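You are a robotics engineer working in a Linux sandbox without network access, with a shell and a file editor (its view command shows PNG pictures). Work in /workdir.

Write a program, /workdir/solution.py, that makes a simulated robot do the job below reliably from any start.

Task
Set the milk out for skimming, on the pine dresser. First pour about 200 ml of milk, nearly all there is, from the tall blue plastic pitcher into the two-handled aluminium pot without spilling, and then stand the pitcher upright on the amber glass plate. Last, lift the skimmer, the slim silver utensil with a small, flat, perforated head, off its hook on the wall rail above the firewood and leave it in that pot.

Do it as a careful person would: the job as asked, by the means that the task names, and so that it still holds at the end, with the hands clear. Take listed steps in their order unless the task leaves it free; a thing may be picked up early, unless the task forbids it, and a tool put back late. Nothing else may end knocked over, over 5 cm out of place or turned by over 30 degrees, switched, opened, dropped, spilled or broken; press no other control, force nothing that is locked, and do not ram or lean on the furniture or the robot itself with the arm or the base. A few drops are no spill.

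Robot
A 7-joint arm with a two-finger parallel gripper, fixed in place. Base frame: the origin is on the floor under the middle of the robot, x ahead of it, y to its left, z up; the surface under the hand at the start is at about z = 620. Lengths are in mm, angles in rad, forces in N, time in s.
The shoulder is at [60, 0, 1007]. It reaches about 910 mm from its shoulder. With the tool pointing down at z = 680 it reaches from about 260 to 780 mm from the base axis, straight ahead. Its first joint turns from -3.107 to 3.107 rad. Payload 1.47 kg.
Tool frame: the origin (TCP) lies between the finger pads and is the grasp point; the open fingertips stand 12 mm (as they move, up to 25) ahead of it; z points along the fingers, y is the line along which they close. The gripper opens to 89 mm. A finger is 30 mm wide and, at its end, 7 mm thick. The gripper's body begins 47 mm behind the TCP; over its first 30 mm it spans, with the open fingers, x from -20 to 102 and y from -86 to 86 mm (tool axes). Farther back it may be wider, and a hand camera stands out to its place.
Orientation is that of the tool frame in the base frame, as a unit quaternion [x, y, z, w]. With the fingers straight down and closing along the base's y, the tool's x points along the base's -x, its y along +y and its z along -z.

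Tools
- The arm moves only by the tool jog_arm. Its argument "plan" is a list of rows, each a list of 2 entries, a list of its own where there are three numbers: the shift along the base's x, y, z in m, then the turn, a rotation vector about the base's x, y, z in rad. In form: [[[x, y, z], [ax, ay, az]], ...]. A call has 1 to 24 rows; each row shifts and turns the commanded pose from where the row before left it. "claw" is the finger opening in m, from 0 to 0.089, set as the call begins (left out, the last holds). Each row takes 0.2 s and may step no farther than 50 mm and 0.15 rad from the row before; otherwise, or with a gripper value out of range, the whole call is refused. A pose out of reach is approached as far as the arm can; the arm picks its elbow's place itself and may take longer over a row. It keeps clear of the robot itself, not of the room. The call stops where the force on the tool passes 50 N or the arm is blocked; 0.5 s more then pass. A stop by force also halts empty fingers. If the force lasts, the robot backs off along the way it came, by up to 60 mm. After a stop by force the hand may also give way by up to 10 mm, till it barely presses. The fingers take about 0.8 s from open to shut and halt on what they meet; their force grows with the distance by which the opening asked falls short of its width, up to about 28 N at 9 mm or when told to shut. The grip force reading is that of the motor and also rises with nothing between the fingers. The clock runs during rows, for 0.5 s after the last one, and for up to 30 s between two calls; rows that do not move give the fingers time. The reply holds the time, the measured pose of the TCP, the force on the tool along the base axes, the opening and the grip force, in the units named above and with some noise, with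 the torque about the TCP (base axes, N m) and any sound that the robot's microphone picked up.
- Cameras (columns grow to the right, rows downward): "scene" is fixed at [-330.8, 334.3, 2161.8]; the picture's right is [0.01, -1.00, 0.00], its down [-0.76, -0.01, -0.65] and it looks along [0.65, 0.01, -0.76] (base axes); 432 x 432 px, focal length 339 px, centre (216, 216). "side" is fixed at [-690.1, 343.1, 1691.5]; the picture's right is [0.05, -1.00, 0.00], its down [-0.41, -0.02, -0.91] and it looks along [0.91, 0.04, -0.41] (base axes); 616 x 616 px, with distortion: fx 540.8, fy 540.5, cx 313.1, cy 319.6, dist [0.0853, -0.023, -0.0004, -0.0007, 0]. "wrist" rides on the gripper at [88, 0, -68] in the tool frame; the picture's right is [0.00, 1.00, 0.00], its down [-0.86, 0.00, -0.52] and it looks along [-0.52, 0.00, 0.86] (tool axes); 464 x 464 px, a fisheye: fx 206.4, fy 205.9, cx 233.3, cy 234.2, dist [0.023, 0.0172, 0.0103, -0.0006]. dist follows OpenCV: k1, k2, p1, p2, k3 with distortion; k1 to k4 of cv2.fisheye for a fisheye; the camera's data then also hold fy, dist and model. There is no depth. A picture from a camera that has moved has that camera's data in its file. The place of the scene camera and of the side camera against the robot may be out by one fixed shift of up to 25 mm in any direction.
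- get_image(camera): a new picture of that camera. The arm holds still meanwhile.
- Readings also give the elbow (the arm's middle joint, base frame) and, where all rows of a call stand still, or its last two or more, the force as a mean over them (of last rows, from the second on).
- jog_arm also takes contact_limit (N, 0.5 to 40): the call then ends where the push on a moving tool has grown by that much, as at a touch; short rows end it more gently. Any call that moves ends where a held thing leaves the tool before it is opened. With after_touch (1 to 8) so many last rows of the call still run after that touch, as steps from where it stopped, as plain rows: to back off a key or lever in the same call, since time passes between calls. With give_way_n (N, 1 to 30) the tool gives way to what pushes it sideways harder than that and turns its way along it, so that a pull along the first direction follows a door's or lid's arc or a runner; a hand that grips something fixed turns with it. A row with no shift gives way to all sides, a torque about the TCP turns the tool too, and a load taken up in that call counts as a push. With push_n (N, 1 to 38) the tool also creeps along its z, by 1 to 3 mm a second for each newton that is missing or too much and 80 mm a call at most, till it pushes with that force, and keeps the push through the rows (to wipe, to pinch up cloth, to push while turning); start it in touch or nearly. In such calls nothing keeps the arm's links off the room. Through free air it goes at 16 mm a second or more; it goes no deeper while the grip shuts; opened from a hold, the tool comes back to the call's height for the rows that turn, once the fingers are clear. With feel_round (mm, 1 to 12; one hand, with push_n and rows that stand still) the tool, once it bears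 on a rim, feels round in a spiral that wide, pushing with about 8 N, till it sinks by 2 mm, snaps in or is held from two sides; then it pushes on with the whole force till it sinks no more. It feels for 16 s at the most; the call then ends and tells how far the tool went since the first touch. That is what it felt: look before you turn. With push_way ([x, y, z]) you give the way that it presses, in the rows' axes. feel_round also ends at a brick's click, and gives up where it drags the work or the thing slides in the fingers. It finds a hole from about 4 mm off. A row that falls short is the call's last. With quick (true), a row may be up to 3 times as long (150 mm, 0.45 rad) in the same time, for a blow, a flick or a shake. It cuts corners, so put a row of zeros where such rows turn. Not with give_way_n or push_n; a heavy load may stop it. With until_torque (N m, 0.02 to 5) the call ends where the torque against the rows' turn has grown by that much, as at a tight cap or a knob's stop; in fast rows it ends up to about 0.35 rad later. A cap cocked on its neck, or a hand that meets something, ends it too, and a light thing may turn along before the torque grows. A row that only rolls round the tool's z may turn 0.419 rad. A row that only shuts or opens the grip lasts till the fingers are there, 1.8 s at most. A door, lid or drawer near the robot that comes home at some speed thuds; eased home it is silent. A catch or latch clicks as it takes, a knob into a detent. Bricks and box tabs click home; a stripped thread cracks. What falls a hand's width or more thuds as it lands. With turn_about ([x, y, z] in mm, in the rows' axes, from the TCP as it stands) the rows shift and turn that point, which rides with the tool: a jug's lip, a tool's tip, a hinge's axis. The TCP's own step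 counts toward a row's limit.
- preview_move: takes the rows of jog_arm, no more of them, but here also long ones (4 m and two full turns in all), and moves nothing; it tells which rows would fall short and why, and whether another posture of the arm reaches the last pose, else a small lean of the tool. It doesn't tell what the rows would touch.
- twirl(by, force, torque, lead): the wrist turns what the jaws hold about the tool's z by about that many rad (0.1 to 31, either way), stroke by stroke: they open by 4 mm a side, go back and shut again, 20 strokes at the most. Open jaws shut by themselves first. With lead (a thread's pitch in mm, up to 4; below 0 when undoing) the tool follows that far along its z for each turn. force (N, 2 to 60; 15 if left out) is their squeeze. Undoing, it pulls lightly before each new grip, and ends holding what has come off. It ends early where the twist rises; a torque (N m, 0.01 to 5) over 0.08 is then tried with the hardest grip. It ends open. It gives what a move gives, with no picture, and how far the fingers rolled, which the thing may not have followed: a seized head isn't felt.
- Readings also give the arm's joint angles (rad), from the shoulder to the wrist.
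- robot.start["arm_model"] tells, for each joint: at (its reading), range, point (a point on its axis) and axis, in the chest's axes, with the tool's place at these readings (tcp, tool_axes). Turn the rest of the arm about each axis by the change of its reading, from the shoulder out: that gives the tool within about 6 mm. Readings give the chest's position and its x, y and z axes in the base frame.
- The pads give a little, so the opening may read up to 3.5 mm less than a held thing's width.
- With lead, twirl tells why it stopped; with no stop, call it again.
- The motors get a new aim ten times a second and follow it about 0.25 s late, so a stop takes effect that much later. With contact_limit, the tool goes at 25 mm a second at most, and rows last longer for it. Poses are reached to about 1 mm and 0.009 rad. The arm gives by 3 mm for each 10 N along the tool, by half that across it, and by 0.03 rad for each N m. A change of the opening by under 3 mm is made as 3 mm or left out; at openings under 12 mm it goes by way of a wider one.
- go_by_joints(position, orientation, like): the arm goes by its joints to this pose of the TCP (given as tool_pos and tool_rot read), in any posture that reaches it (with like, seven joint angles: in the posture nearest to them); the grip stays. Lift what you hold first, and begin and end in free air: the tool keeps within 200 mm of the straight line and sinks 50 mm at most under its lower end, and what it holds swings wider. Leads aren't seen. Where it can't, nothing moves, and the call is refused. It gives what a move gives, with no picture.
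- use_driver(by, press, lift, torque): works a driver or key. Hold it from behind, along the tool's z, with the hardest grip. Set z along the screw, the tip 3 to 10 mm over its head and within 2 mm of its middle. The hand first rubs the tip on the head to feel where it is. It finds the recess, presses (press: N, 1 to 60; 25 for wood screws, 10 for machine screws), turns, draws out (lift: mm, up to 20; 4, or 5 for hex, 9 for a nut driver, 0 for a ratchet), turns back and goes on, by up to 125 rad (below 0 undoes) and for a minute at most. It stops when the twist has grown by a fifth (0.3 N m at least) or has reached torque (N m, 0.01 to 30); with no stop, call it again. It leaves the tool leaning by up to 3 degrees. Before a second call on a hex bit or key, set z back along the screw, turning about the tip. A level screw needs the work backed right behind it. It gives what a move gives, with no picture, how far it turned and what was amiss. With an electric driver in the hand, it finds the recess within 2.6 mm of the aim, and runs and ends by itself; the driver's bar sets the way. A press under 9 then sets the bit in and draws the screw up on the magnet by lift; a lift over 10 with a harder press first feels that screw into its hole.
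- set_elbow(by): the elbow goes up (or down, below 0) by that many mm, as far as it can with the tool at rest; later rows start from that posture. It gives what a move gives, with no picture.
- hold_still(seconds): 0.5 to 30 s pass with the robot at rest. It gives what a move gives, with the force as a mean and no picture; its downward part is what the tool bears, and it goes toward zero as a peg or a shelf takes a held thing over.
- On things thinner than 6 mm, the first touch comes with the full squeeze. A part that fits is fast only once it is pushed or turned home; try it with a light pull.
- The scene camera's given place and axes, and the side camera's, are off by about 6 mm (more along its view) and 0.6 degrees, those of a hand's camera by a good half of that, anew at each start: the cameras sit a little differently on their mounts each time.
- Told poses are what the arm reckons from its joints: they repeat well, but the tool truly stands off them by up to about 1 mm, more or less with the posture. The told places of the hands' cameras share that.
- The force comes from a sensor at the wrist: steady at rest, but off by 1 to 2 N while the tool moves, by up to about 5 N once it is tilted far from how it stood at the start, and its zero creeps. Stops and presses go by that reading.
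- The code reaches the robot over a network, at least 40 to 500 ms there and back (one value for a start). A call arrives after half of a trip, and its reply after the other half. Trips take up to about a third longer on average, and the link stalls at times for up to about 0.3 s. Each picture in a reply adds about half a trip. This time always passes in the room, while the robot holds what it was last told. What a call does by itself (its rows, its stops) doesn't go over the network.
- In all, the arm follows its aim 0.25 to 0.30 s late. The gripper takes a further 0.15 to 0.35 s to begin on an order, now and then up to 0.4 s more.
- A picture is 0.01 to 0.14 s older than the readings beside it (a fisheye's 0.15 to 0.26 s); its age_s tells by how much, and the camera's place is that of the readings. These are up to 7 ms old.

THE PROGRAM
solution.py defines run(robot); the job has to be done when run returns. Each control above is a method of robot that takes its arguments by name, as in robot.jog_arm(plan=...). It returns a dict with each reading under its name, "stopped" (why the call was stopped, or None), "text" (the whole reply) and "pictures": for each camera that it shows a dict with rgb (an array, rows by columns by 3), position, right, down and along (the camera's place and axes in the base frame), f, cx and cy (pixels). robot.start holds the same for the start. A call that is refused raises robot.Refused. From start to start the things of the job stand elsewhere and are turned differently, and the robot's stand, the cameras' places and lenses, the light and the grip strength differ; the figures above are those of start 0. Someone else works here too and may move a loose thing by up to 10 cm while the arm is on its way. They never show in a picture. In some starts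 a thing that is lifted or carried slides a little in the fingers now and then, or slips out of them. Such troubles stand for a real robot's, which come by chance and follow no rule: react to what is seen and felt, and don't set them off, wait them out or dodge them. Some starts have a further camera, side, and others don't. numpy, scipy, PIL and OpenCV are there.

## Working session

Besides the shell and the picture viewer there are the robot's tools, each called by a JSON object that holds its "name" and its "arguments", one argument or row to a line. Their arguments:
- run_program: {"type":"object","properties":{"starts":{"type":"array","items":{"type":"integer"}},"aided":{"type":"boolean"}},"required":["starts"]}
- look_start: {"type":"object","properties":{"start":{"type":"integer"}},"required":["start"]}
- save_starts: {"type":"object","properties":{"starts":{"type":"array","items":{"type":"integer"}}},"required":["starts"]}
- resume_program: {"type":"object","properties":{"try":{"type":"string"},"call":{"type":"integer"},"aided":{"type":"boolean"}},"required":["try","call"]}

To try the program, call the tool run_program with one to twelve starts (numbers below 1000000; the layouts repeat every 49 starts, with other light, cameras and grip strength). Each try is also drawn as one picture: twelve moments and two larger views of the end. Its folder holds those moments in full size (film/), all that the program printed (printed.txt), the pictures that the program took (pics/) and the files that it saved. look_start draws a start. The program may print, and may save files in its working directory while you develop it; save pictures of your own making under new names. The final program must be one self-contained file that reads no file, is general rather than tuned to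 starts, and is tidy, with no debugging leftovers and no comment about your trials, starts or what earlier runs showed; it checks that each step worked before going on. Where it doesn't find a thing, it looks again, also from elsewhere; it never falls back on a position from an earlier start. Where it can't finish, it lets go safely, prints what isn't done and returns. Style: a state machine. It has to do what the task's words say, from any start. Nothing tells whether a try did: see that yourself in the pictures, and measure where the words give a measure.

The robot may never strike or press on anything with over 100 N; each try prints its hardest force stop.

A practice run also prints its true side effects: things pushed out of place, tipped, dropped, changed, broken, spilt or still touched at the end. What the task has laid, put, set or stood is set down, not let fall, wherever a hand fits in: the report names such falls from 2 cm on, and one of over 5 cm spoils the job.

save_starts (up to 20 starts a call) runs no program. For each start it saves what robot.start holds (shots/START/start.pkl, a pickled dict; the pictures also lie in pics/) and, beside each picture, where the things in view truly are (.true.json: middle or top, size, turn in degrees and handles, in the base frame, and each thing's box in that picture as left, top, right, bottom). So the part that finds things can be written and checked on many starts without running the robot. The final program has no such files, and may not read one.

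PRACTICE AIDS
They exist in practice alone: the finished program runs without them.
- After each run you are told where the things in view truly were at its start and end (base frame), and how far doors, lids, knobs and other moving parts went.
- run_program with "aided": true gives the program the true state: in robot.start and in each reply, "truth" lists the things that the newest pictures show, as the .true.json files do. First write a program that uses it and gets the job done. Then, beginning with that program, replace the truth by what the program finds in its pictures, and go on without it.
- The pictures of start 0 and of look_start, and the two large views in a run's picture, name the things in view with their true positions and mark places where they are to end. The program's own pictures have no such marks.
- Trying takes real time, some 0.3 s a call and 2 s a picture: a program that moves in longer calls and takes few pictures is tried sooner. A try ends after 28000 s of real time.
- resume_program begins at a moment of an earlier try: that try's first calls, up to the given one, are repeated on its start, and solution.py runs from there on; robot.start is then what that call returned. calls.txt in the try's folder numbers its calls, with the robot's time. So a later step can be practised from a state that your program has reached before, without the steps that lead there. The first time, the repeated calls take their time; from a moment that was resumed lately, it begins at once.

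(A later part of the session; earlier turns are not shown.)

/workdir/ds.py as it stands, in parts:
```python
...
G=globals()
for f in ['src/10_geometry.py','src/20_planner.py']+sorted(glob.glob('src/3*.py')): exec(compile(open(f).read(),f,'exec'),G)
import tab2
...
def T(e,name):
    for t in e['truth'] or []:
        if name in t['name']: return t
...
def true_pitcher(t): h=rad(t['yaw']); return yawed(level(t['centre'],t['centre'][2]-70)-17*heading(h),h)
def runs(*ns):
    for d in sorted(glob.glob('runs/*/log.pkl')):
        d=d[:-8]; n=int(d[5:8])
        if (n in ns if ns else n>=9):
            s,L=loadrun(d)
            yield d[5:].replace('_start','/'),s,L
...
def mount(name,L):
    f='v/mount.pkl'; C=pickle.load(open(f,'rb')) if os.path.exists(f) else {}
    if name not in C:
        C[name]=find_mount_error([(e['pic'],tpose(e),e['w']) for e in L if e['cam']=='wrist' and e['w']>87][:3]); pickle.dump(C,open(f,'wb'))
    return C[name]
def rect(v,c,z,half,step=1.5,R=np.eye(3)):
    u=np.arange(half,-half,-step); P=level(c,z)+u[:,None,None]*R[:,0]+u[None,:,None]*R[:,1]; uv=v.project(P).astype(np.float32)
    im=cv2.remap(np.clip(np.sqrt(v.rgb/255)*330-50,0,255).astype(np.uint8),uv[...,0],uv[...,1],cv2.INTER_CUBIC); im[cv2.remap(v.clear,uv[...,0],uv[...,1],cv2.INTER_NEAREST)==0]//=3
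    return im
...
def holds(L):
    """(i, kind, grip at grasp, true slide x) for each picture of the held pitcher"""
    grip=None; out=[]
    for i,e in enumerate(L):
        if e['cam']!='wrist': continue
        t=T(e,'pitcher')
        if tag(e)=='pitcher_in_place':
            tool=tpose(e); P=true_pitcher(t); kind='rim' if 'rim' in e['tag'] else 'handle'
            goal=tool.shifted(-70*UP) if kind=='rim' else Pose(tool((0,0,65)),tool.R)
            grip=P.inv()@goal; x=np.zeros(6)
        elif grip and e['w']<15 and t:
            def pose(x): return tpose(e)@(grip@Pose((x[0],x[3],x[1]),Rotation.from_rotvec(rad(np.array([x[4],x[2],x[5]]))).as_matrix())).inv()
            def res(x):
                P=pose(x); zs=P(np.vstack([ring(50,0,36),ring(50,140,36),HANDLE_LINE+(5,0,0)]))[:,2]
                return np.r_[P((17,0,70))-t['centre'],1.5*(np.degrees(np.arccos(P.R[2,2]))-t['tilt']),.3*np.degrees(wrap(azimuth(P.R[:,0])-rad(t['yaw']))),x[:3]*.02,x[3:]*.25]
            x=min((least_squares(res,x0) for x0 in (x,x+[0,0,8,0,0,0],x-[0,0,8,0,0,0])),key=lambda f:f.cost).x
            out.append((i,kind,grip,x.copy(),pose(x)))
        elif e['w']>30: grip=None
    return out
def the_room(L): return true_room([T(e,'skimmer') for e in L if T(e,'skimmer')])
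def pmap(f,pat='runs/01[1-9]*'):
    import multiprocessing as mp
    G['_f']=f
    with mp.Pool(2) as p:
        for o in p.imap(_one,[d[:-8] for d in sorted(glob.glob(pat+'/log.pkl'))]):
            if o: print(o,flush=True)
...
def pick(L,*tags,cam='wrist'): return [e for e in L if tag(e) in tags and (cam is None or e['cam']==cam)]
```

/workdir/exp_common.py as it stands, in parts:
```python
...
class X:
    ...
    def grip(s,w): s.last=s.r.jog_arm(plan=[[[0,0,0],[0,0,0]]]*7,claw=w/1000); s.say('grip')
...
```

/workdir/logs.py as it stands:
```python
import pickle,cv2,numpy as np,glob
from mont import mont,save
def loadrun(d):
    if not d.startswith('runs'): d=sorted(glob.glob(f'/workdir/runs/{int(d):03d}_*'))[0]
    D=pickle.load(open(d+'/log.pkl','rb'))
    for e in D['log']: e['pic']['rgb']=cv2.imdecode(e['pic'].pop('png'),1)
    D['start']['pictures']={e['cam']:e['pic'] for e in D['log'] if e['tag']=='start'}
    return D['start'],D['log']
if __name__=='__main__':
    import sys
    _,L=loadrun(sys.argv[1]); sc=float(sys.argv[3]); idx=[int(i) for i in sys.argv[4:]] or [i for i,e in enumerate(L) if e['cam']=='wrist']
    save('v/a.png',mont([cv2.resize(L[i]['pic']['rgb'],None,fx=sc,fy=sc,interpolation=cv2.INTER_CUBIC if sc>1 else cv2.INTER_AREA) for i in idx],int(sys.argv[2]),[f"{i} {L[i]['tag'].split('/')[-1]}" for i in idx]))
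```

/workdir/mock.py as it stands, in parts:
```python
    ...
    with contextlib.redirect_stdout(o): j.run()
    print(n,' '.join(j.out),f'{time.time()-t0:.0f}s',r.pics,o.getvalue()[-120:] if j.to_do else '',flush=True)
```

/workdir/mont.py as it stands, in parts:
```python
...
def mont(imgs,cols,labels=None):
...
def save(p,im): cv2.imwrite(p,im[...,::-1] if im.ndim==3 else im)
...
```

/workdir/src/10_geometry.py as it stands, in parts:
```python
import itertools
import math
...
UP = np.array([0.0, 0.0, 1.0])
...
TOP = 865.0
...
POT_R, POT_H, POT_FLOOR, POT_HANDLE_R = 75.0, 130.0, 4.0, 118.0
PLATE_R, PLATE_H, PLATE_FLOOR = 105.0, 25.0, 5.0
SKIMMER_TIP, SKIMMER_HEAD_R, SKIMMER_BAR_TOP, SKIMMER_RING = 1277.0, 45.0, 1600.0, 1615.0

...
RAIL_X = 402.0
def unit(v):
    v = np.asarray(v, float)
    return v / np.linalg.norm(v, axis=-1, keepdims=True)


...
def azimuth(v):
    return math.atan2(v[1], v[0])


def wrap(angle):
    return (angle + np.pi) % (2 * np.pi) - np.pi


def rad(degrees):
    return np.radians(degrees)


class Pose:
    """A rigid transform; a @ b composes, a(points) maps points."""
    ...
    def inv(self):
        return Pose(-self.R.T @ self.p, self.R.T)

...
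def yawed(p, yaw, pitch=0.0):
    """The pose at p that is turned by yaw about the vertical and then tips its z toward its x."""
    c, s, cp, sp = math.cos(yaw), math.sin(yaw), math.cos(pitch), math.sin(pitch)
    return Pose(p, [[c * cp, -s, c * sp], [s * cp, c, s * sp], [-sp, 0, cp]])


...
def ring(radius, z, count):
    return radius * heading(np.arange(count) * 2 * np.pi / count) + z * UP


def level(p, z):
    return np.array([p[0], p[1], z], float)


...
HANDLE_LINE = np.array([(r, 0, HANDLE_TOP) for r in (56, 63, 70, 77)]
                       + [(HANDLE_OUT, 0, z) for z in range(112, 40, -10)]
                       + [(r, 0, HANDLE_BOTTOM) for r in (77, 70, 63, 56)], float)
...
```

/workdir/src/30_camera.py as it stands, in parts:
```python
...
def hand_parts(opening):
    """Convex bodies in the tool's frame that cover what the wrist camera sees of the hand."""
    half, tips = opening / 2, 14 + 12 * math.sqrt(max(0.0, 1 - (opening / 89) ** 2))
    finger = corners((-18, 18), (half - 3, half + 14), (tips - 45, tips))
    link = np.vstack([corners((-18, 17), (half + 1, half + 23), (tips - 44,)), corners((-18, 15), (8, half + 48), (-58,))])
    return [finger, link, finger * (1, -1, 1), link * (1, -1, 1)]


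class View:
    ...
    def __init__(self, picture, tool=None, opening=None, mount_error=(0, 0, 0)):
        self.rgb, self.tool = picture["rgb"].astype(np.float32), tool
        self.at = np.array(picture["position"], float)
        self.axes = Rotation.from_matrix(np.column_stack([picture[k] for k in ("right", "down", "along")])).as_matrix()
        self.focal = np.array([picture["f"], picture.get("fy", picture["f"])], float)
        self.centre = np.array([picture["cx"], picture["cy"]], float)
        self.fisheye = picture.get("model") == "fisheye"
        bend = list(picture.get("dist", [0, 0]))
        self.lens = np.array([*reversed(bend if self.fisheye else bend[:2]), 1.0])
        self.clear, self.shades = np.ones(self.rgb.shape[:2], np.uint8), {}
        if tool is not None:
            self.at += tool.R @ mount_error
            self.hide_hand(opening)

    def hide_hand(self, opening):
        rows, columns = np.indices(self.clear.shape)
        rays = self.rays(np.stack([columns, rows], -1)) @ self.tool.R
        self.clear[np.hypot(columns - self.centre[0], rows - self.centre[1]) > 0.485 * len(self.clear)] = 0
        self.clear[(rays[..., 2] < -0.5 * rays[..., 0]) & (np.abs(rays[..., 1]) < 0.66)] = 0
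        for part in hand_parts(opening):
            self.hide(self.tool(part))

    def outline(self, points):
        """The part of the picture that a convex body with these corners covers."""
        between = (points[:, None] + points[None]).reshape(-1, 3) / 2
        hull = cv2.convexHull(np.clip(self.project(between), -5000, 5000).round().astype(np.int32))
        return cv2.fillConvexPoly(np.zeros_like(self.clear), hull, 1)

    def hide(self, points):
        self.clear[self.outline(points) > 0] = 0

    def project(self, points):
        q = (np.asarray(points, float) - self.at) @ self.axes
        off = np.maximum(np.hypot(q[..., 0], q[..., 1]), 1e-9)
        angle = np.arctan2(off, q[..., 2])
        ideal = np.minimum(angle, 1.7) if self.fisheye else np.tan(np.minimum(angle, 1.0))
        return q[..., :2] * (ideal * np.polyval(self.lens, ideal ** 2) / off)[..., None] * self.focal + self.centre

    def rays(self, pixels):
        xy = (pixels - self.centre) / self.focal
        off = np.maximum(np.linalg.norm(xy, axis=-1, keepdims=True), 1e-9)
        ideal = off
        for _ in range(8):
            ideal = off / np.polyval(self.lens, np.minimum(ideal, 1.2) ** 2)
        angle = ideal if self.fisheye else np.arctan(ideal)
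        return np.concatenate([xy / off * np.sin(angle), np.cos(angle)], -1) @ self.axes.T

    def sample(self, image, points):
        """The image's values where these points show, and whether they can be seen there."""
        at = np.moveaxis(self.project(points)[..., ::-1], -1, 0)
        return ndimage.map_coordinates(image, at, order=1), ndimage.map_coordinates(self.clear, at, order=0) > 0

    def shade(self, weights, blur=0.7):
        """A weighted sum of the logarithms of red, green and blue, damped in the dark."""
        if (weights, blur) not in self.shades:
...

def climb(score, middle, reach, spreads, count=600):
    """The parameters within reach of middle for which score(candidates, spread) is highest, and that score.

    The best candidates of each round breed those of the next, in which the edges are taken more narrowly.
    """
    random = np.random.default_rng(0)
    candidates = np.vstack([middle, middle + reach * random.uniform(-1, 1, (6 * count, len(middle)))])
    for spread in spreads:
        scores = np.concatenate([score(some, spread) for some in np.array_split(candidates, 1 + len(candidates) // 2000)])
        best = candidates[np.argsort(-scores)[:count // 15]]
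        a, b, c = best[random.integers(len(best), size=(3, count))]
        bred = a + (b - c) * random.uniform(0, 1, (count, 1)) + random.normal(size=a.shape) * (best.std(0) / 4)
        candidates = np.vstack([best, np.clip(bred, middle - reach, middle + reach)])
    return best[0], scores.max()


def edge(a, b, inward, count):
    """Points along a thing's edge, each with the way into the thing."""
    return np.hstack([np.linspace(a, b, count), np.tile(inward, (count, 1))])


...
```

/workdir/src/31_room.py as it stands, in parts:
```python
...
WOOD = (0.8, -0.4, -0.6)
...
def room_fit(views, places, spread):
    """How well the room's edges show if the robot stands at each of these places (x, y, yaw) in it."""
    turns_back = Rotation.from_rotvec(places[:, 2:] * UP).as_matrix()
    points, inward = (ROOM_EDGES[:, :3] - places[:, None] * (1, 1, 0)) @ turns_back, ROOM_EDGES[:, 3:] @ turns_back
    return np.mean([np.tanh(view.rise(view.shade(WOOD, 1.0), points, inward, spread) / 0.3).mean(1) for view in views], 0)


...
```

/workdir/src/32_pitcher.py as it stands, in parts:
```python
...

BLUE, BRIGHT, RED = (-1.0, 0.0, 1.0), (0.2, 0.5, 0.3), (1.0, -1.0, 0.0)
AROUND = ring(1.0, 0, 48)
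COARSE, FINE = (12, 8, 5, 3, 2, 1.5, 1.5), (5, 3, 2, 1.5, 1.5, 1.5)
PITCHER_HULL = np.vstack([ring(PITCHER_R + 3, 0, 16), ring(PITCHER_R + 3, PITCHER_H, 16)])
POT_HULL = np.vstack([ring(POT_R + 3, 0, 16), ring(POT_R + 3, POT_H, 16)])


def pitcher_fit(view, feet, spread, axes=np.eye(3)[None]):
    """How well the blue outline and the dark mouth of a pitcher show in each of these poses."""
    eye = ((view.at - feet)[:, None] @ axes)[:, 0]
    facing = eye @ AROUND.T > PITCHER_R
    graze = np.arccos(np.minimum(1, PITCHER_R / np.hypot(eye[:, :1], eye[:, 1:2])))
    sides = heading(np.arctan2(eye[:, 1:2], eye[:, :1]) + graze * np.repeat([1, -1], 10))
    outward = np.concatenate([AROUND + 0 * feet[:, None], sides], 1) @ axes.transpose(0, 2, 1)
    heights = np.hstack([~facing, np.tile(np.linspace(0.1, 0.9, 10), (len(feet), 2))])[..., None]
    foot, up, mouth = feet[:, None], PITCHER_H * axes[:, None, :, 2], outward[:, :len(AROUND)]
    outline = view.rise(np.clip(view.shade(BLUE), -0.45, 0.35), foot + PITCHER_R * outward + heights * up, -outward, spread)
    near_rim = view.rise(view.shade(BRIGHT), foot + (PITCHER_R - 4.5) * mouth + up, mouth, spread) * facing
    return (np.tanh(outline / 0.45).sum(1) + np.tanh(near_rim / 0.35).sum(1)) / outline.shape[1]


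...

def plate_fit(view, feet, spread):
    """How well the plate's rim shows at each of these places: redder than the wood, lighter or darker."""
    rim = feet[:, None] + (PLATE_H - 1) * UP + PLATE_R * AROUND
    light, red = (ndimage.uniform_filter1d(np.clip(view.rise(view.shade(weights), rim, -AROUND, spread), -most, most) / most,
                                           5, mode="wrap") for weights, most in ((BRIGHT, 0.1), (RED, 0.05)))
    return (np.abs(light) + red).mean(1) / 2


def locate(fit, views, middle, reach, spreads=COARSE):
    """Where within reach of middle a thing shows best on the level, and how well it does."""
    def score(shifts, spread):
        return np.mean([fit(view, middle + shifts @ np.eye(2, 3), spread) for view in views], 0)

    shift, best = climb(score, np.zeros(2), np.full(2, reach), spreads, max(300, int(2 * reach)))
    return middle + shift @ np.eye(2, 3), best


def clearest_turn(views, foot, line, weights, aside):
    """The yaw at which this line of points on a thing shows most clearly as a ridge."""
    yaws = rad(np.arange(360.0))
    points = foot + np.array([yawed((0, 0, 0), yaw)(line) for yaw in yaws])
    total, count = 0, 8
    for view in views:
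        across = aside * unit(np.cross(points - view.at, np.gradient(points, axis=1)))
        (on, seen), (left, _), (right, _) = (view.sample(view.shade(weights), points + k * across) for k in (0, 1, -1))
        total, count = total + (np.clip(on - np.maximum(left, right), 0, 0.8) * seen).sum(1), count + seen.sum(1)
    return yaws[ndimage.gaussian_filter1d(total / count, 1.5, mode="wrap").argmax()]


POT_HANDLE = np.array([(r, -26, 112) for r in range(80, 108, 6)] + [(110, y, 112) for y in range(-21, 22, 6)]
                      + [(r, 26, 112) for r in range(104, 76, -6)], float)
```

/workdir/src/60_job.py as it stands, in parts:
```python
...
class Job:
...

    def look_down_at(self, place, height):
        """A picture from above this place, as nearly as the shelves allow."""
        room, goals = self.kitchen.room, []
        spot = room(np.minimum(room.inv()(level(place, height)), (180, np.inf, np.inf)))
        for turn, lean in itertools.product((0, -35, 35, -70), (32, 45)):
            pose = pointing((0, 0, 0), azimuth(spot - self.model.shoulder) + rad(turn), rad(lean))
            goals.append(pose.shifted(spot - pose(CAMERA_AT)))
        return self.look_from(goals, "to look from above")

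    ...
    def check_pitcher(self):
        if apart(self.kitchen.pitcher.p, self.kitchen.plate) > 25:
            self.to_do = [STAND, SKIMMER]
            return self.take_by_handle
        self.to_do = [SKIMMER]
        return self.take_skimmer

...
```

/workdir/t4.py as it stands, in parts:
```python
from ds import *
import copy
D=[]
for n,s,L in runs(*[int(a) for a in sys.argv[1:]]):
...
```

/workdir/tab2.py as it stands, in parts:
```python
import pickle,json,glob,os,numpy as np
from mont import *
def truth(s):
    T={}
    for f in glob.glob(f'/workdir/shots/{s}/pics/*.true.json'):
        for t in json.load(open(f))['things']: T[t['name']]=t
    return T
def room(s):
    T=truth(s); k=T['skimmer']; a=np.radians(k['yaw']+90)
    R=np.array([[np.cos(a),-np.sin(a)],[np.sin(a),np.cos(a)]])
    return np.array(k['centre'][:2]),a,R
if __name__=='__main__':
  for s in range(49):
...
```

```bash
cd /workdir && python - <<'E'
s=open('src/30_camera.py').read()
a=s.index('    def hide_hand'); b=s.index('def climb(')
s=s[:a]+'''    def hide_hand(self, opening):
        rows, columns = np.indices(self.clear.shape)
        rays = self.rays(np.stack([columns, rows], -1)) @ self.tool.R
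        self.clear[np.hypot(columns - self.centre[0], rows - self.centre[1]) > 0.485 * len(self.clear)] = 0
        self.clear[(rays[..., 2] < -0.5 * rays[..., 0]) & (np.abs(rays[..., 1]) < 0.66)] = 0
        self.clear = self.without(*map(self.tool, hand_parts(opening))).clear

    def without(self, *bodies):
        """This view, less the parts that convex bodies with these corners cover."""
        view = copy.copy(self)
        view.clear = self.clear.copy()
        for points in bodies:
            between = (points[:, None] + points[None]).reshape(-1, 3) / 2
            cv2.fillConvexPoly(view.clear, cv2.convexHull(self.project(between).round().astype(np.int32)), 0)
        return view

    def project(self, points):
        x, y, z = np.moveaxis(np.float32((points - self.at) @ self.axes), -1, 0)
        off = np.maximum(np.hypot(x, y), 1e-6)
        angle = np.arctan2(off, z)
        ideal = np.minimum(angle, 1.7) if self.fisheye else np.tan(np.minimum(angle, 1.0))
        scale = ideal * np.polyval(self.lens, ideal ** 2) / off
        return np.stack([x * scale, y * scale], -1) * self.focal + self.centre

    def rays(self, pixels):
        xy = (pixels - self.centre) / self.focal
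        off = np.maximum(np.linalg.norm(xy, axis=-1, keepdims=True), 1e-9)
        ideal = off
        for _ in range(8):
            ideal = off / np.polyval(self.lens, np.minimum(ideal, 1.2) ** 2)
        angle = ideal if self.fisheye else np.arctan(ideal)
        return np.concatenate([xy / off * np.sin(angle), np.cos(angle)], -1) @ self.axes.T

    def sample(self, image, points):
        """The image's values where these rows of points show, and whether they can be seen there."""
        at = self.project(points)
        return cv2.remap(image, at, None, cv2.INTER_LINEAR), cv2.remap(self.clear, at, None, cv2.INTER_NEAREST) > 0

    def shade(self, weights):
        """A weighted sum of the logarithms of red, green and blue."""
        return self.logs @ np.float32(weights)

    def rise(self, image, points, inward, spread):
        """How much higher the image is inside these edge points than outside, about spread pixels from them."""
        step = inward * np.linalg.norm(points - self.at, axis=-1, keepdims=True) * (spread / self.focal[0])
        (high, seen), (low, seen_too) = self.sample(image, points + step), self.sample(image, points - step)
        high[~(seen & seen_too)] = low[~(seen & seen_too)]
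        return high - low


'''+s[b:]
s=s.replace('''self.rgb, self.tool = picture["rgb"].astype(np.float32), tool''','''self.logs, self.tool = np.log(cv2.GaussianBlur(np.float32(picture["rgb"]), (0, 0), 0.7) + 12), tool''')
s=s.replace('''np.array([picture["f"], picture.get("fy", picture["f"])], float)''','''np.float32([picture["f"], picture.get("fy", picture["f"])])''').replace('''np.array([picture["cx"], picture["cy"]], float)''','''np.float32([picture["cx"], picture["cy"]])''').replace("np.array([*reversed(bend","np.float32([*reversed(bend")
s=s.replace("self.clear, self.shades = np.ones(self.rgb.shape[:2], np.uint8), {}","self.clear = np.ones(self.logs.shape[:2], np.uint8)")
s=s.replace("1 + len(candidates) // 2000","1 + len(candidates) // 700")
open('src/30_camera.py','w').write(s)
s=open('src/31_room.py').read().replace("view.shade(WOOD, 1.0)","view.shade(WOOD)"); open('src/31_room.py','w').write(s)
s=open('src/10_geometry.py').read().replace("import itertools","import copy\nimport itertools").replace("PLATE_R, PLATE_H, PLATE_FLOOR = 105.0","PLATE_R, PLATE_H, PLATE_FLOOR = 106.0"); open('src/10_geometry.py','w').write(s)
s=open('ds.py').read().replace("np.sqrt(v.rgb/255)","np.sqrt((np.exp(v.logs)-12).clip(0)/255)"); open('ds.py','w').write(s)
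s=open('src/32_pitcher.py').read()
a=s.index('def plate_fit')
s=s[:a]+'''def plate_fit(view, feet, spread):
    """How much more the colour changes across the plate's rim than along it and inside it, at each of these places."""
    colours, out = view.shade(TINTS), ring(1.0, 0, 96)

    def change(radius, way):
        rise = view.rise(colours, feet[:, None] + (PLATE_H - 1) * UP + radius * out, way, spread)
        return np.linalg.norm(rise + np.roll(rise, 1, 1) + np.roll(rise, -1, 1), axis=-1) / 3

    across, along, inside = change(PLATE_R, out), change(PLATE_R, np.cross(UP, out)), change(PLATE_R - 11, out)
    seen = across * along * inside > 0
    lead = (2 * across - along - inside) / (2 * across + along + inside + 0.04)
    return (lead * seen).sum(1) / np.maximum(seen.sum(1), 0.7 * len(out))


def locate(fit, views, middle, reach, spreads=COARSE, count=400):
    """Where a thing shows best within reach (along x and y) of the pose middle, and how well it does."""
    def score(shifts, spread):
        return np.mean([fit(view, middle(shifts @ np.eye(2, 3)), spread) for view in views], 0)

    shift, best = climb(score, np.zeros(2), np.array(reach, float), spreads, count)
    return middle([*shift, 0]), best


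def clearest_turn(views, foot, line, weights):
    """The yaw at which this line of points on a thing shows most clearly as a ridge."""
    yaws = rad(np.arange(360.0))
    points = foot + np.array([yawed((0, 0, 0), yaw)(line) for yaw in yaws])
    total, count = 0, 8
    for view in views:
        across = 9 * unit(np.cross(points - view.at, np.gradient(points, axis=1)))
        (on, seen), (left, _), (right, _) = (view.sample(view.shade(weights), points + k * across) for k in (0, 1, -1))
        total, count = total + (np.clip(on - np.maximum(left, right), 0, 0.8) * seen).sum(1), count + seen.sum(1)
    return yaws[ndimage.gaussian_filter1d(total / count, 1.5, mode="wrap").argmax()]


def on_dresser(room):
    """The middle and the reach of the part of the dresser where the things can stand."""
    return room @ Pose((220, 320, TOP)), (210, 300)


def find_pitcher(views, middle, reach):
    foot, fit = locate(pitcher_fit, views, middle, reach)
    LAST[0]=fit
    if fit < 0.45:
        return None
    return yawed(foot, clearest_turn([view.without(foot + PITCHER_HULL) for view in views], foot, HANDLE_LINE, BLUE))


def find_pot(views, middle, reach):
    foot, fit = locate(pot_fit, views, middle, reach)
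    LAST[0]=fit
    if fit < 0.28:
        return None
    return yawed(foot, clearest_turn([view.without(foot + POT_MOUTH) for view in views], foot, POT_HANDLES, DARK))


def find_plate(views, middle, reach):
    foot, fit = locate(plate_fit, views, middle, reach, (2.2, 1.6, 1.3, 1.3), max(200, int(np.prod(reach) / 40)))
    LAST[0]=fit
    return foot if fit > 0.33 else None
LAST=[0]

def skimmer_fit(view, tips, axes, spread):
    """How well the edges of the skimmer's bar and head show in each of these poses."""
    points = tips[:, None] + SKIMMER_EDGES[:, :3] @ axes.transpose(0, 2, 1)
    rise = view.rise(view.shade(TINTS), points, SKIMMER_EDGES[:, 3:] @ axes.transpose(0, 2, 1), spread)
    return np.tanh(np.linalg.norm(rise, axis=-1) / 0.25).mean(1)


def find_skimmer(views, middle, reach):
    """The skimmer's pose on the rail: the slim bar that ends in a small head full of holes."""
    def fit(view, tips, spread):
        holes = view.rise(view.shade(BRIGHT), tips[:, None] + SKIMMER_HOLES @ middle.R.T, middle.R[:, 1] + UP, 1.0)
        return skimmer_fit(view, tips, middle.R[None], spread) + 0.5 * np.tanh(np.abs(holes) / 0.25).mean(1)

    tip, best = locate(fit, views, middle, reach, FINE)
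    LAST[0]=best
    return Pose(tip, middle.R) if best > 0.5 else None


def grip_as_seen(fit, view, grip):
    """The tool's pose in a held thing's frame after any slide or turn between the pads, and how well that fits."""
    held = grip.inv()

    def score(slides, spread):
        back = Rotation.from_rotvec(-rad(slides[:, 2:]) * (0, 1, 0)).as_matrix()
        origins = (back @ (held.p - slides[:, [0, 0, 1]] * (1, 0, 1))[..., None])[..., 0]
        return fit(view, view.tool(origins), spread=spread, axes=view.tool.R @ back @ held.R)

    (x, z, turn), best = climb(score, np.array([0.0, -10.0, 0.0]), np.array([40.0, 30.0, 30.0]), (9, 6, 4, *FINE[1:]))
    return grip @ yawed((x, 0, z), 0, rad(turn)), best
'''
s=s.replace('''BLUE, BRIGHT, RED = (-1.0, 0.0, 1.0), (0.2, 0.5, 0.3), (1.0, -1.0, 0.0)''','''BLUE, BRIGHT, DARK = (-1.0, 0.0, 1.0), (0.2, 0.5, 0.3), (-0.5, -0.5, 0.0)
TINTS = np.column_stack([BRIGHT, (1.0, -1.0, 0.0), (0.0, 0.7, -0.7)])''')
s=s.replace('''POT_HULL = np.vstack([ring(POT_R + 3, 0, 16), ring(POT_R + 3, POT_H, 16)])
''','''POT_MOUTH = ring(POT_R + 3, POT_H, 16)
POT_HULL = np.vstack([ring(POT_R + 3, 0, 16), POT_MOUTH])
POT_HANDLE = np.array([(r, -26, 112) for r in range(80, 108, 6)] + [(110, y, 112) for y in range(-21, 22, 6)]
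                      + [(r, 26, 112) for r in range(104, 76, -6)], float)
POT_HANDLES = np.vstack([POT_HANDLE, POT_HANDLE * (-1, -1, 1)])
HEAD_ROUND = ring(1.0, 0, 16)[:, [2, 0, 1]]
SKIMMER_EDGES = np.vstack([edge((-6, y, 100), (-6, y, BAR_TOP - 4), (0, 1, 0), 20) for y in (-8, 8)]
                          + [edge((-6, -6, BAR_TOP), (-6, 6, BAR_TOP), (0, 0, 1), 8),
                             np.hstack([SKIMMER_HEAD_R * (HEAD_ROUND + UP), HEAD_ROUND])])
SKIMMER_HOLES = np.vstack([radius * HEAD_ROUND for radius in (14, 24, 34)]) + SKIMMER_HEAD_R * UP
''')
open('src/32_things.py','w').write(s)
s=open('src/10_geometry.py').read().replace("SKIMMER_BAR_TOP, SKIMMER_RING = 1277.0, 45.0, 1600.0, 1615.0","BAR_TOP, SKIMMER_RING = 1277.0, 45.0, 323.0, 1615.0"); open('src/10_geometry.py','w').write(s)
E
rm src/32_pitcher.py; cat > t1.py <<'E'
from ds import *
def f(n,L,me):
    room=the_room(L); t0=time.time(); o=''
    def d(a,b): return ' none' if a is None else f"{np.round(((getattr(a,'p',a)-b)@room.R)[:2]).astype(int)}".replace(' ',',').replace('[,','[').replace(',,',',')
    def yw(a,y,k=1): return '' if a is None else f"h{np.degrees(wrap(k*(azimuth(a.R[:,0])-y)))/k:.0f}"
    for es in (pick(L,'survey')[:2],pick(L,'survey')[-2:]):
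        sv=[view(e,me) for e in es]; e=es[0]
        P=true_pitcher(T(e,'pitcher')); p=find_pitcher(sv,*on_dresser(room)); o+=f"pit{d(p,P.p)}{yw(p,azimuth(P.R[:,0]))} {LAST[0]:.2f} "
        t=T(es[1],'boiler'); q=find_pot(sv,*on_dresser(room)); o+=f"pot{d(q,t['centre'])}{yw(q,rad(t['yaw']),2)} {LAST[0]:.2f} "
        r=find_plate([v.without(p(PITCHER_HULL),q(POT_HULL)) for v in sv],*on_dresser(room)); o+=f"pla{d(r,T(e,'plate')['centre'])} {LAST[0]:.2f} | "
    o+=f"{time.time()-t0:.0f}s\n       "
    for e in pick(L,'look_down_at','pitcher_in_place')[-4:]:
        P=true_pitcher(T(e,'pitcher')); p=find_pitcher([view(e,me)],*on_dresser(room)); o+=f"{d(p,P.p)}{yw(p,azimuth(P.R[:,0]))} {LAST[0]:.2f} "
    B=pick(L,'take_skimmer')
    if B:
        c=np.array(T(B[0],'skimmer')['centre']); mid=room@Pose((RAIL_X+6,-550,SKIMMER_TIP))
        for ks in((0,),(1,),(0,1)):
            k=find_skimmer([view(B[i],me) for i in ks],mid,(25,300)); o+=f"| sk{d(k,c)} {LAST[0]:.2f} "
        o+=f"2nd "+' '.join((find_skimmer([view(B[0],me)],room@Pose((RAIL_X,y,SKIMMER_TIP)),(25,r)),f"{LAST[0]:.2f}")[1] for y,r in((-360,130),(-850,300)))
    return o
pmap(f)
E
OMP_NUM_THREADS=1 python t1.py
```

```text
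multiprocessing.pool.RemoteTraceback: 
"""
Traceback (most recent call last):
  File "/workdir/ds.py", line 68, in _one
    o=G['_f'](n,L,me); return o and f"{n:7} {o}"
  File "/workdir/t1.py", line 10, in f
    r=find_plate([v.without(p(PITCHER_HULL),q(POT_HULL)) for v in sv],*on_dresser(room)); o+=f"pla{d(r,T(e,'plate')['centre'])} {LAST[0]:.2f} | "
                                            ~^^^^^^^^^^
TypeError: 'NoneType' object is not callable
"""

The above exception was the direct cause of the following exception:

Traceback (most recent call last):
  File "/workdir/t1.py", line 21, in <module>
    pmap(f)
    ~~~~^^^
  File "/workdir/ds.py", line 62, in pmap
    for o in p.imap(_one,[d[:-8] for d in sorted(glob.glob(pat+'/log.pkl'))]):
             ~~~~~~^^^^^^^^^^^^^^^^^^^^^^^^^^^^^^^^^^^^^^^^^^^^^^^^^^^^^^^^^^
TypeError: 'NoneType' object is not callable
```

```bash
cd /workdir && sed -i 's/v.without(p(PITCHER_HULL),q(POT_HULL))/v.without(P(PITCHER_HULL),level(t["centre"],TOP)+POT_HULL)/' t1.py && OMP_NUM_THREADS=1 python t1.py 2>&1 | tail -32
```

```text
011/0   pit[-4,0]h-1 1.06 pot[0,0]h-0 0.52 pla[-4,-1] 0.66 | pit[3,3]h-99 1.07 pot none 0.21 pla[-4,-2] 0.60 | 4s
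       [-2,-1]h1 0.59 [-3,0]h130 0.75 [-1,-1]h1 0.64 [0,1]h0 1.06 | sk[6,3] 0.81 | sk[6,0] 0.74 | sk[5,3] 0.76 2nd 0.52 0.86
011/3   pit[-2,1]h-0 0.88 pot[0,1]h1 0.92 pla[-1,1] 0.48 | pit[2,5]h1 1.00 pot[-2,1]h1 0.83 pla[-2,0] 0.50 | 4s
       [-1,1]h1 0.57 [-1,2]h49 0.87 [0,1]h-1 0.57 [0,1]h-1 0.79 | sk[2,4] 0.90 | sk[16,0] 0.80 | sk[3,3] 0.82 2nd 0.58 1.03
011/5   pit[-3,-2]h-3 0.86 pot[-2,-1]h0 0.83 pla[-6,-3] 0.52 | pit[1,0]h-1 1.10 pot[-4,-3]h0 0.71 pla[-4,-1] 0.63 | 3s
       [-2,0]h0 0.57 [-1,0]h3 0.79 [-1,-1]h0 0.53 [-3,0]h0 0.79 | sk[0,4] 0.90 | sk[-10,,4] 1.03 | sk[-2,4] 0.90 2nd 0.59 0.99
012/11  pit[-2,-1]h1 1.04 pot[-1,1]h0 0.92 pla[-4,-1] 0.46 | pit[-4,2]h3 0.84 pot none 0.18 pla[-5,-1] 0.50 | 3s
       [-1,0]h-1 0.60 [-2,1]h0 0.79 [0,0]h-1 0.58 [-3,0]h0 0.76 | sk[3,3] 0.88 | sk[12,1] 0.69 | sk[1,2] 0.76 2nd 0.58 1.01
012/12  pit[1,-1]h-1 1.05 pot[0,0]h-1 0.51 pla[-1,-2] 0.55 | pit[0,-1]h-3 0.91 pot[1,-1]h-1 0.63 pla[0,-3] 0.56 | 3s
       [2,-2]h2 0.49 [-1,-1]h-1 0.84  none 0.42 [0,0]h-1 0.82 
012/17  pit[2,2]h-1 1.09 pot[-1,2]h-0 0.44 pla[0,-2] 0.61 | pit[7,2]h-46 1.03 pot none 0.21 pla[0,-4] 0.55 | 3s
       [1,0]h-1 0.59 [0,0]h-5 0.81 [1,0]h-2 0.55 [2,0]h-1 1.03 | sk[2,1] 0.86 | sk[10,0] 0.75 | sk[0,1] 0.75 2nd 0.51 0.95
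012/27  pit[0,2]h124 0.82 pot[0,1]h0 0.56 pla[-3,2] 0.41 | pit[3,3]h0 1.04 pot none 0.19 pla[-3,1] 0.50 | 4s
       [0,1]h-1 0.57 [0,1]h-5 0.76 [0,1]h0 0.57 [0,1]h1 0.91 | sk[,21,-211] 0.72 | sk[11,1] 0.73 | sk[,19,-210] 0.63 2nd 0.52 0.82
012/35  pit[-1,1]h-1 1.06 pot[0,1]h0 0.46 pla[-3,4] 0.50 | pit[2,5]h-0 1.04 pot none 0.18 pla[-3,4] 0.53 | 3s
       [0,-1]h-1 0.62 [-1,-1]h1 0.86 [0,-1]h-0 0.66 [-1,0]h1 1.02 | sk[4,4] 0.79 | sk[10,-2] 0.79 | sk[0,0] 0.76 2nd 0.54 0.88
012/40  pit[-1,-2]h2 1.01 pot[-1,-1]h0 0.91 pla[-4,-1] 0.57 | pit[2,2]h1 1.01 pot none 0.19 pla[-5,-1] 0.57 | 4s
       [-1,-2]h-0 0.57 [0,-1]h-0 0.73 [0,-1]h0 0.55 [-2,-1]h1 0.78 | sk[-2,3] 0.91 | sk[6,1] 0.69 | sk[2,2] 0.78 2nd 0.55 1.03
012/6   pit[4,3]h-0 1.01 pot[4,1]h0 0.92 pla[6,3] 0.47 | pit[4,3]h-0 1.01 pot[4,1]h0 0.92 pla[6,3] 0.47 | 4s
       [3,2]h-0 0.61 [4,0]h-140 0.71 
012/7   pit[-2,3]h0 0.88 pot[0,3]h0 0.90 pla[-1,2] 0.42 | pit[3,7]h3 1.07 pot none 0.21 pla[-2,1] 0.53 | 3s
       [-1,2]h0 0.55 [-2,2]h-140 0.76 [0,1]h-1 0.64 [0,1]h-0 0.95 | sk[1,4] 0.84 | sk[,24,-228] 0.55 | sk[,31,-223] 0.61 2nd 0.56 0.96
012/8   pit[1,0]h-0 1.00 pot[0,1]h0 0.82 pla[2,0] 0.49 | pit[5,5]h0 1.08 pot[3,1]h-1 0.78 pla[0,-1] 0.50 | 4s
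       [0,2]h2 0.67 [0,3]h0 0.68 [1,3]h-0 0.64 [0,2]h-0 0.98 | sk[8,5] 0.79 | sk[1,4] 0.64 | sk[8,5] 0.71 2nd 0.54 0.76
012/9   pit[0,2]h1 1.02 pot[0,2]h-1 0.72 pla[1,1] 0.49 | pit[6,3]h-0 1.09 pot none 0.20 pla[0,0] 0.48 | 3s
       [0,1]h0 0.55 [1,0]h-1 0.94 [0,1]h-1 0.56 [1,0]h-1 0.94 | sk[1,3] 0.89 | sk[18,2] 0.69 | sk[3,2] 0.76 2nd 0.57 0.98
```

```bash
cd /workdir && cat > t1.py <<'E'
from ds import *
ims=[];lab=[]
for n,s,L in runs(12):
    if n not in('012/11','012/17','012/40','012/7','012/9'): continue
    me=mount(n,L); room=the_room(L); e=pick(L,'survey')[-1]; v=view(e,me)
    a=rect(v,T(e,'boiler')['centre'],TOP+130,125,1.,room.R)
    B=pick(L,'take_skimmer'); t=T(B[0],'skimmer'); S=yawed(level(t['centre'],SKIMMER_TIP),rad(t['yaw']+90)); out=[]
    for e in B[:2]:
        v=view(e,me); ys=np.arange(62.5,-62.5,-1.); zs=np.arange(400,-30,-1.); P=S(np.stack(np.broadcast_arrays(-6,ys[None],zs[:,None]),-1))
        im=v.sample(e['pic']['rgb'],P)[0]
        for p in SKIMMER_EDGES[::2]: im[int(400-p[2]),int(62.5-p[1])]=(0,255,0)
        out.append(im)
    ims.append(np.vstack([a,np.hstack(out)])); lab.append(n)
save('v/a.png',cv2.resize(mont(ims,5,lab),None,fx=1.2,fy=1.2))
E
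python t1.py
```

```text
(no output)
```

View /workdir/v/a.png

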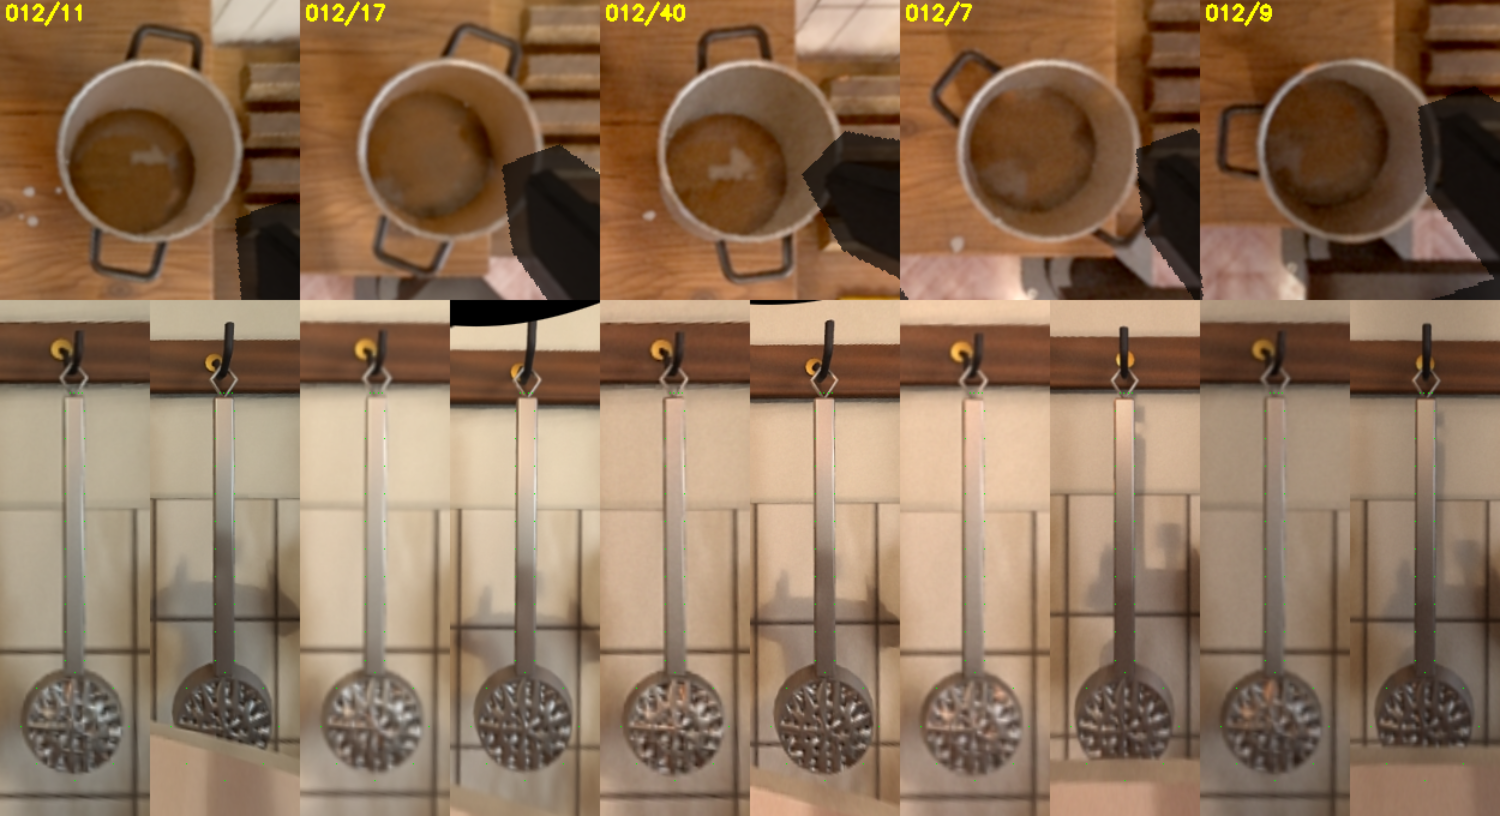

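```bash
cd /workdir && python - <<'E'
s=open('src/32_things.py').read()
s=s.replace("locate(pot_fit, views, middle, reach)","locate(pot_fit, views, middle, reach, NARROW, 30)")
s=s.replace("locate(plate_fit, views, middle, reach, (2.2, 1.6, 1.3, 1.3), max(200, int(np.prod(reach) / 40)))","locate(plate_fit, views, middle, reach, NARROW, 40)")
s=s.replace("locate(pitcher_fit, views, middle, reach)","locate(pitcher_fit, views, middle, reach, WIDE, 150)").replace("fit < 0.45","fit < 0.33")
s=s.replace("COARSE, FINE = (12, 8, 5, 3, 2, 1.5, 1.5), (5, 3, 2, 1.5, 1.5, 1.5)","WIDE, NARROW = (9, 6, 4, 3, 2, 1.5, 1.5, 1.5), (2.3, 1.8, 1.4, 1.4, 1.4)")
s=s.replace("(9, 6, 4, *FINE[1:])","WIDE")
s=s.replace("def locate(fit, views, middle, reach, spreads=COARSE, count=400):","def locate(fit, views, middle, reach, spreads, grain):")
s=s.replace("spreads, count)\n    return middle(","spreads, max(300, int(np.prod(reach) / grain)))\n    return middle(")
a=s.index('HEAD_ROUND ='); b=s.index('def pitcher_fit')
s=s[:a]+'''HEAD_ROUND = ring(1.0, 0, 16)[:, [2, 0, 1]]
HEAD_MIDDLE = np.array([-6.0, 0.0, 54.0])
BAR_TOP, BAR_HALF = 319.0, 8.5
SKIMMER_EDGES = np.vstack([edge((-6, y, 110), (-6, y, BAR_TOP - 3), (0, 1, 0), 24) for y in (-BAR_HALF, BAR_HALF)]
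                          + [edge((-6, -6, BAR_TOP), (-6, 6, BAR_TOP), (0, 0, 1), 10),
                             np.hstack([HEAD_MIDDLE + 49 * HEAD_ROUND, HEAD_ROUND])])


'''+s[b:]
a=s.index('    def fit(view, tips, spread):'); b=s.index('    LAST[0]=best')
s=s[:a]+'''    def holes_fit(view, tips, spread):
        grain = cv2.blur(np.abs(cv2.Laplacian(view.shade(BRIGHT), -1, ksize=3)), (3, 3))
        inside, around = (np.median(view.sample(grain, tips[:, None] + (HEAD_MIDDLE + r * HEAD_ROUND) @ middle.R.T)[0], 1)
                          for r in (26, 66))
        return (inside - around) / (inside + around + 0.1) + skimmer_fit(view, tips, middle.R[None], spread)

    tip, best = locate(holes_fit, views, middle, reach, WIDE[2:], 10)
'''+s[b:]
open('src/32_things.py','w').write(s)
s=open('src/10_geometry.py').read().replace("BAR_TOP, SKIMMER_RING = 1277.0, 45.0, 323.0, 1615.0","SKIMMER_RING = 1277.0, 45.0, 1615.0"); open('src/10_geometry.py','w').write(s)
E
cat > t1.py <<'E'
from ds import *
def f(n,L,me):
    room=the_room(L); t0=time.time(); o=''
    def d(a,b): return ' none' if a is None else str(np.round(((getattr(a,'p',a)-b)@room.R)[:2]).astype(int).tolist()).replace(' ','')
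    for es in (pick(L,'survey')[:2],pick(L,'survey')[-2:]):
        sv=[view(e,me) for e in es]; t=T(es[1],'boiler'); q=find_pot(sv,*on_dresser(room)); o+=f"pot{d(q,t['centre'])} {LAST[0]:.2f} "
    find_pot([v.without(q(POT_HULL)) for v in sv],*on_dresser(room)); o+=f"2nd {LAST[0]:.2f}"
    B=pick(L,'take_skimmer')
    if B:
        c=np.array(T(B[0],'skimmer')['centre']); mid=room@Pose((RAIL_X+6,-550,SKIMMER_TIP))
        k=find_skimmer([view(B[0],me)],mid,(25,300)); o+=f"| sk{d(k,c)} {LAST[0]:.2f} "
        o+=f"2nd "+' '.join((find_skimmer([view(B[0],me)],room@Pose((RAIL_X,y,SKIMMER_TIP)),(25,r)),f"{LAST[0]:.2f}")[1] for y,r in((-360,130),(-850,300)))
        for ks in((1,),(2,),(0,1),(1,2)):
            p,ft=locate(lambda v,tips,spread:skimmer_fit(v,tips,room.R[None],spread),[view(B[i],me) for i in ks],k,(12,10),WIDE[2:],10); o+=f" |{d(p,c)} {ft:.2f}"
    return o
pmap(f)
E
OMP_NUM_THREADS=1 python t1.py 2>&1 | tail -32
```

```text
011/0   pot[-1,0] 0.51 pot[0,-2] 0.58 2nd 0.21| sk[7,-2] 1.14 2nd 0.87 1.17 |[-5,3] 0.59 |[-1,2] 0.63 |[0,4] 0.49 |[-2,3] 0.60
011/3   pot[-1,1] 0.91 pot[-1,2] 0.84 2nd 0.18| sk[10,2] 1.38 2nd 0.91 1.43 |[6,1] 0.68 |[10,1] 0.59 |[9,2] 0.63 |[12,1] 0.62
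011/5   pot[-2,-1] 0.83 pot[-3,-2] 0.79 2nd 0.18| sk[10,2] 1.33 2nd 0.86 1.32 |[9,2] 0.74 |[3,2] 0.75 |[4,3] 0.61 |[2,2] 0.74
012/11  pot[-2,0] 0.89 pot[-1,-1] 0.80 2nd 0.17| sk[11,-4] 1.32 2nd 0.89 1.40 |[1,1] 0.65 |[5,1] 0.59 |[5,2] 0.60 |[4,1] 0.63
012/12  pot[0,1] 0.50 pot[1,-1] 0.62 2nd 0.15
012/17  pot[-2,-2] 0.44 pot[0,-1] 0.43 2nd 0.20| sk[12,-1] 1.23 2nd 0.83 1.33 |[3,0] 0.56 |[1,0] 0.59 |[3,1] 0.51 |[1,0] 0.59
012/27  pot[0,2] 0.55 pot[-1,1] 0.49 2nd 0.19| sk[10,2] 1.02 2nd 0.70 1.12 |[5,3] 0.56 |[6,2] 0.58 |[6,2] 0.53 |[6,2] 0.58
012/35  pot[0,0] 0.45 pot[1,1] 0.49 2nd 0.20| sk[11,-1] 1.21 2nd 0.80 1.22 |[2,2] 0.56 |[3,-2] 0.58 |[4,2] 0.52 |[3,-1] 0.60
012/40  pot[-1,-1] 0.91 pot[-2,0] 0.76 2nd 0.20| sk[9,-3] 1.31 2nd 0.79 1.40 |[7,1] 0.61 |[4,0] 0.62 |[6,2] 0.57 |[4,0] 0.62
012/6   pot[3,1] 0.92 pot[3,1] 0.92 2nd 0.20
012/7   pot[0,3] 0.89 pot[0,1] 0.76 2nd 0.21| sk[9,2] 1.27 2nd 0.90 1.26 |[-3,2] 0.62 |[2,2] 0.59 |[5,4] 0.55 |[1,2] 0.60
012/8   pot[1,1] 0.81 pot[2,1] 0.79 2nd 0.22| sk[16,3] 1.00 2nd 0.64 0.94 |[4,4] 0.54 |[4,3] 0.60 |[4,5] 0.51 |[4,4] 0.54
012/9   pot[0,1] 0.71 pot[0,1] 0.66 2nd 0.20| sk[7,1] 1.23 2nd 0.82 1.36 |[3,1] 0.61 |[4,1] 0.63 |[4,3] 0.45 |[4,1] 0.60
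```

```bash
cd /workdir && cat > t1.py <<'E'
from ds import *
def E_(h,top,x=-6): return np.vstack([edge((x, y, 110), (x, y, top - 3), (0, 1, 0), 24) for y in (-h, h)]+[edge((x,-6,top),(x,6,top),(0,0,1),12)])
def fit(E,sc,R,view,tips,spread):
    rise=view.rise(view.shade(TINTS),tips[:,None]+E[:,:3]@R.T,E[:,3:]@R.T+0*tips[:,None],spread); return np.tanh(np.linalg.norm(rise,axis=-1)/sc).mean(1)
V=[(h,top,sc,sp) for h,top in((8.5,319),(8.5,318),(9,318),(9.5,318)) for sc,sp in((.25,1.5),(.6,1.5),(.6,2.5))]
R={}
for n,s,L in runs(11,12):
    B=pick(L,'take_skimmer')
    if not B: continue
    me=mount(n,L); room=the_room(L); c=level(T(B[0],'skimmer')['centre'],SKIMMER_TIP); vs=[view(e,me) for e in B[:3]]
    for k in V:
        for ks in((1,),(2,)):
            p,ft=locate(partial(fit,E_(*k[:2]),k[2],room.R),[vs[i] for i in ks],Pose(c,room.R),(12,8),(4,3)+(k[3],)*3,10); R.setdefault((k,ks),[]).append(((p-c)@room.R)[:2].tolist()+[ft*10])
for k in V: print(k,*[f"{np.mean(R[k,ks],0)} sd{np.std(R[k,ks],0)[:2]}" for ks in((1,),(2,))])
E
OMP_NUM_THREADS=1 python t1.py 2>&1 | tail -32
```

```text
(8.5, 319, 0.25, 1.5) [-0.4  2.4  7.6] sd[5.4 1.2] [3.3 1.  7.9] sd[2.3 1.3]
(8.5, 319, 0.6, 1.5) [1.2 2.4 4.7] sd[3.5 1. ] [2.5 1.2 5.6] sd[1.7 1.2]
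(8.5, 319, 0.6, 2.5) [1.7 2.5 5.5] sd[4.5 1. ] [3.  1.2 6. ] sd[2.4 1.4]
(8.5, 318, 0.25, 1.5) [-1.   2.5  7.5] sd[3.7 1.2] [1.2 1.2 8. ] sd[1.7 1.2]
(8.5, 318, 0.6, 1.5) [-1.   2.6  4.7] sd[1.9 1. ] [0.8 1.4 5.5] sd[2.1 1.1]
(8.5, 318, 0.6, 2.5) [-0.1  2.7  5.5] sd[3. 1.] [0.8 1.5 6. ] sd[2.4 1.1]
(9, 318, 0.25, 1.5) [1.  2.  7.6] sd[3.5 1.2] [1.7 1.  7.9] sd[2. 1.]
(9, 318, 0.6, 1.5) [0.8 2.  4.9] sd[2.4 1.1] [1.1 1.  5.3] sd[2.2 1. ]
(9, 318, 0.6, 2.5) [0.9 2.1 5.6] sd[3.5 1.1] [1.6 1.2 6. ] sd[2.2 1. ]
(9.5, 318, 0.25, 1.5) [1.7 1.4 7.5] sd[2.4 1. ] [2.  0.8 7.3] sd[1.8 1.1]
(9.5, 318, 0.6, 1.5) [1.1 1.5 4.7] sd[2.9 1. ] [1.5 0.7 4.7] sd[2.  1.1]
(9.5, 318, 0.6, 2.5) [1.7 1.6 5.7] sd[2.9 1. ] [1.7 0.9 5.8] sd[2. 1.]
```

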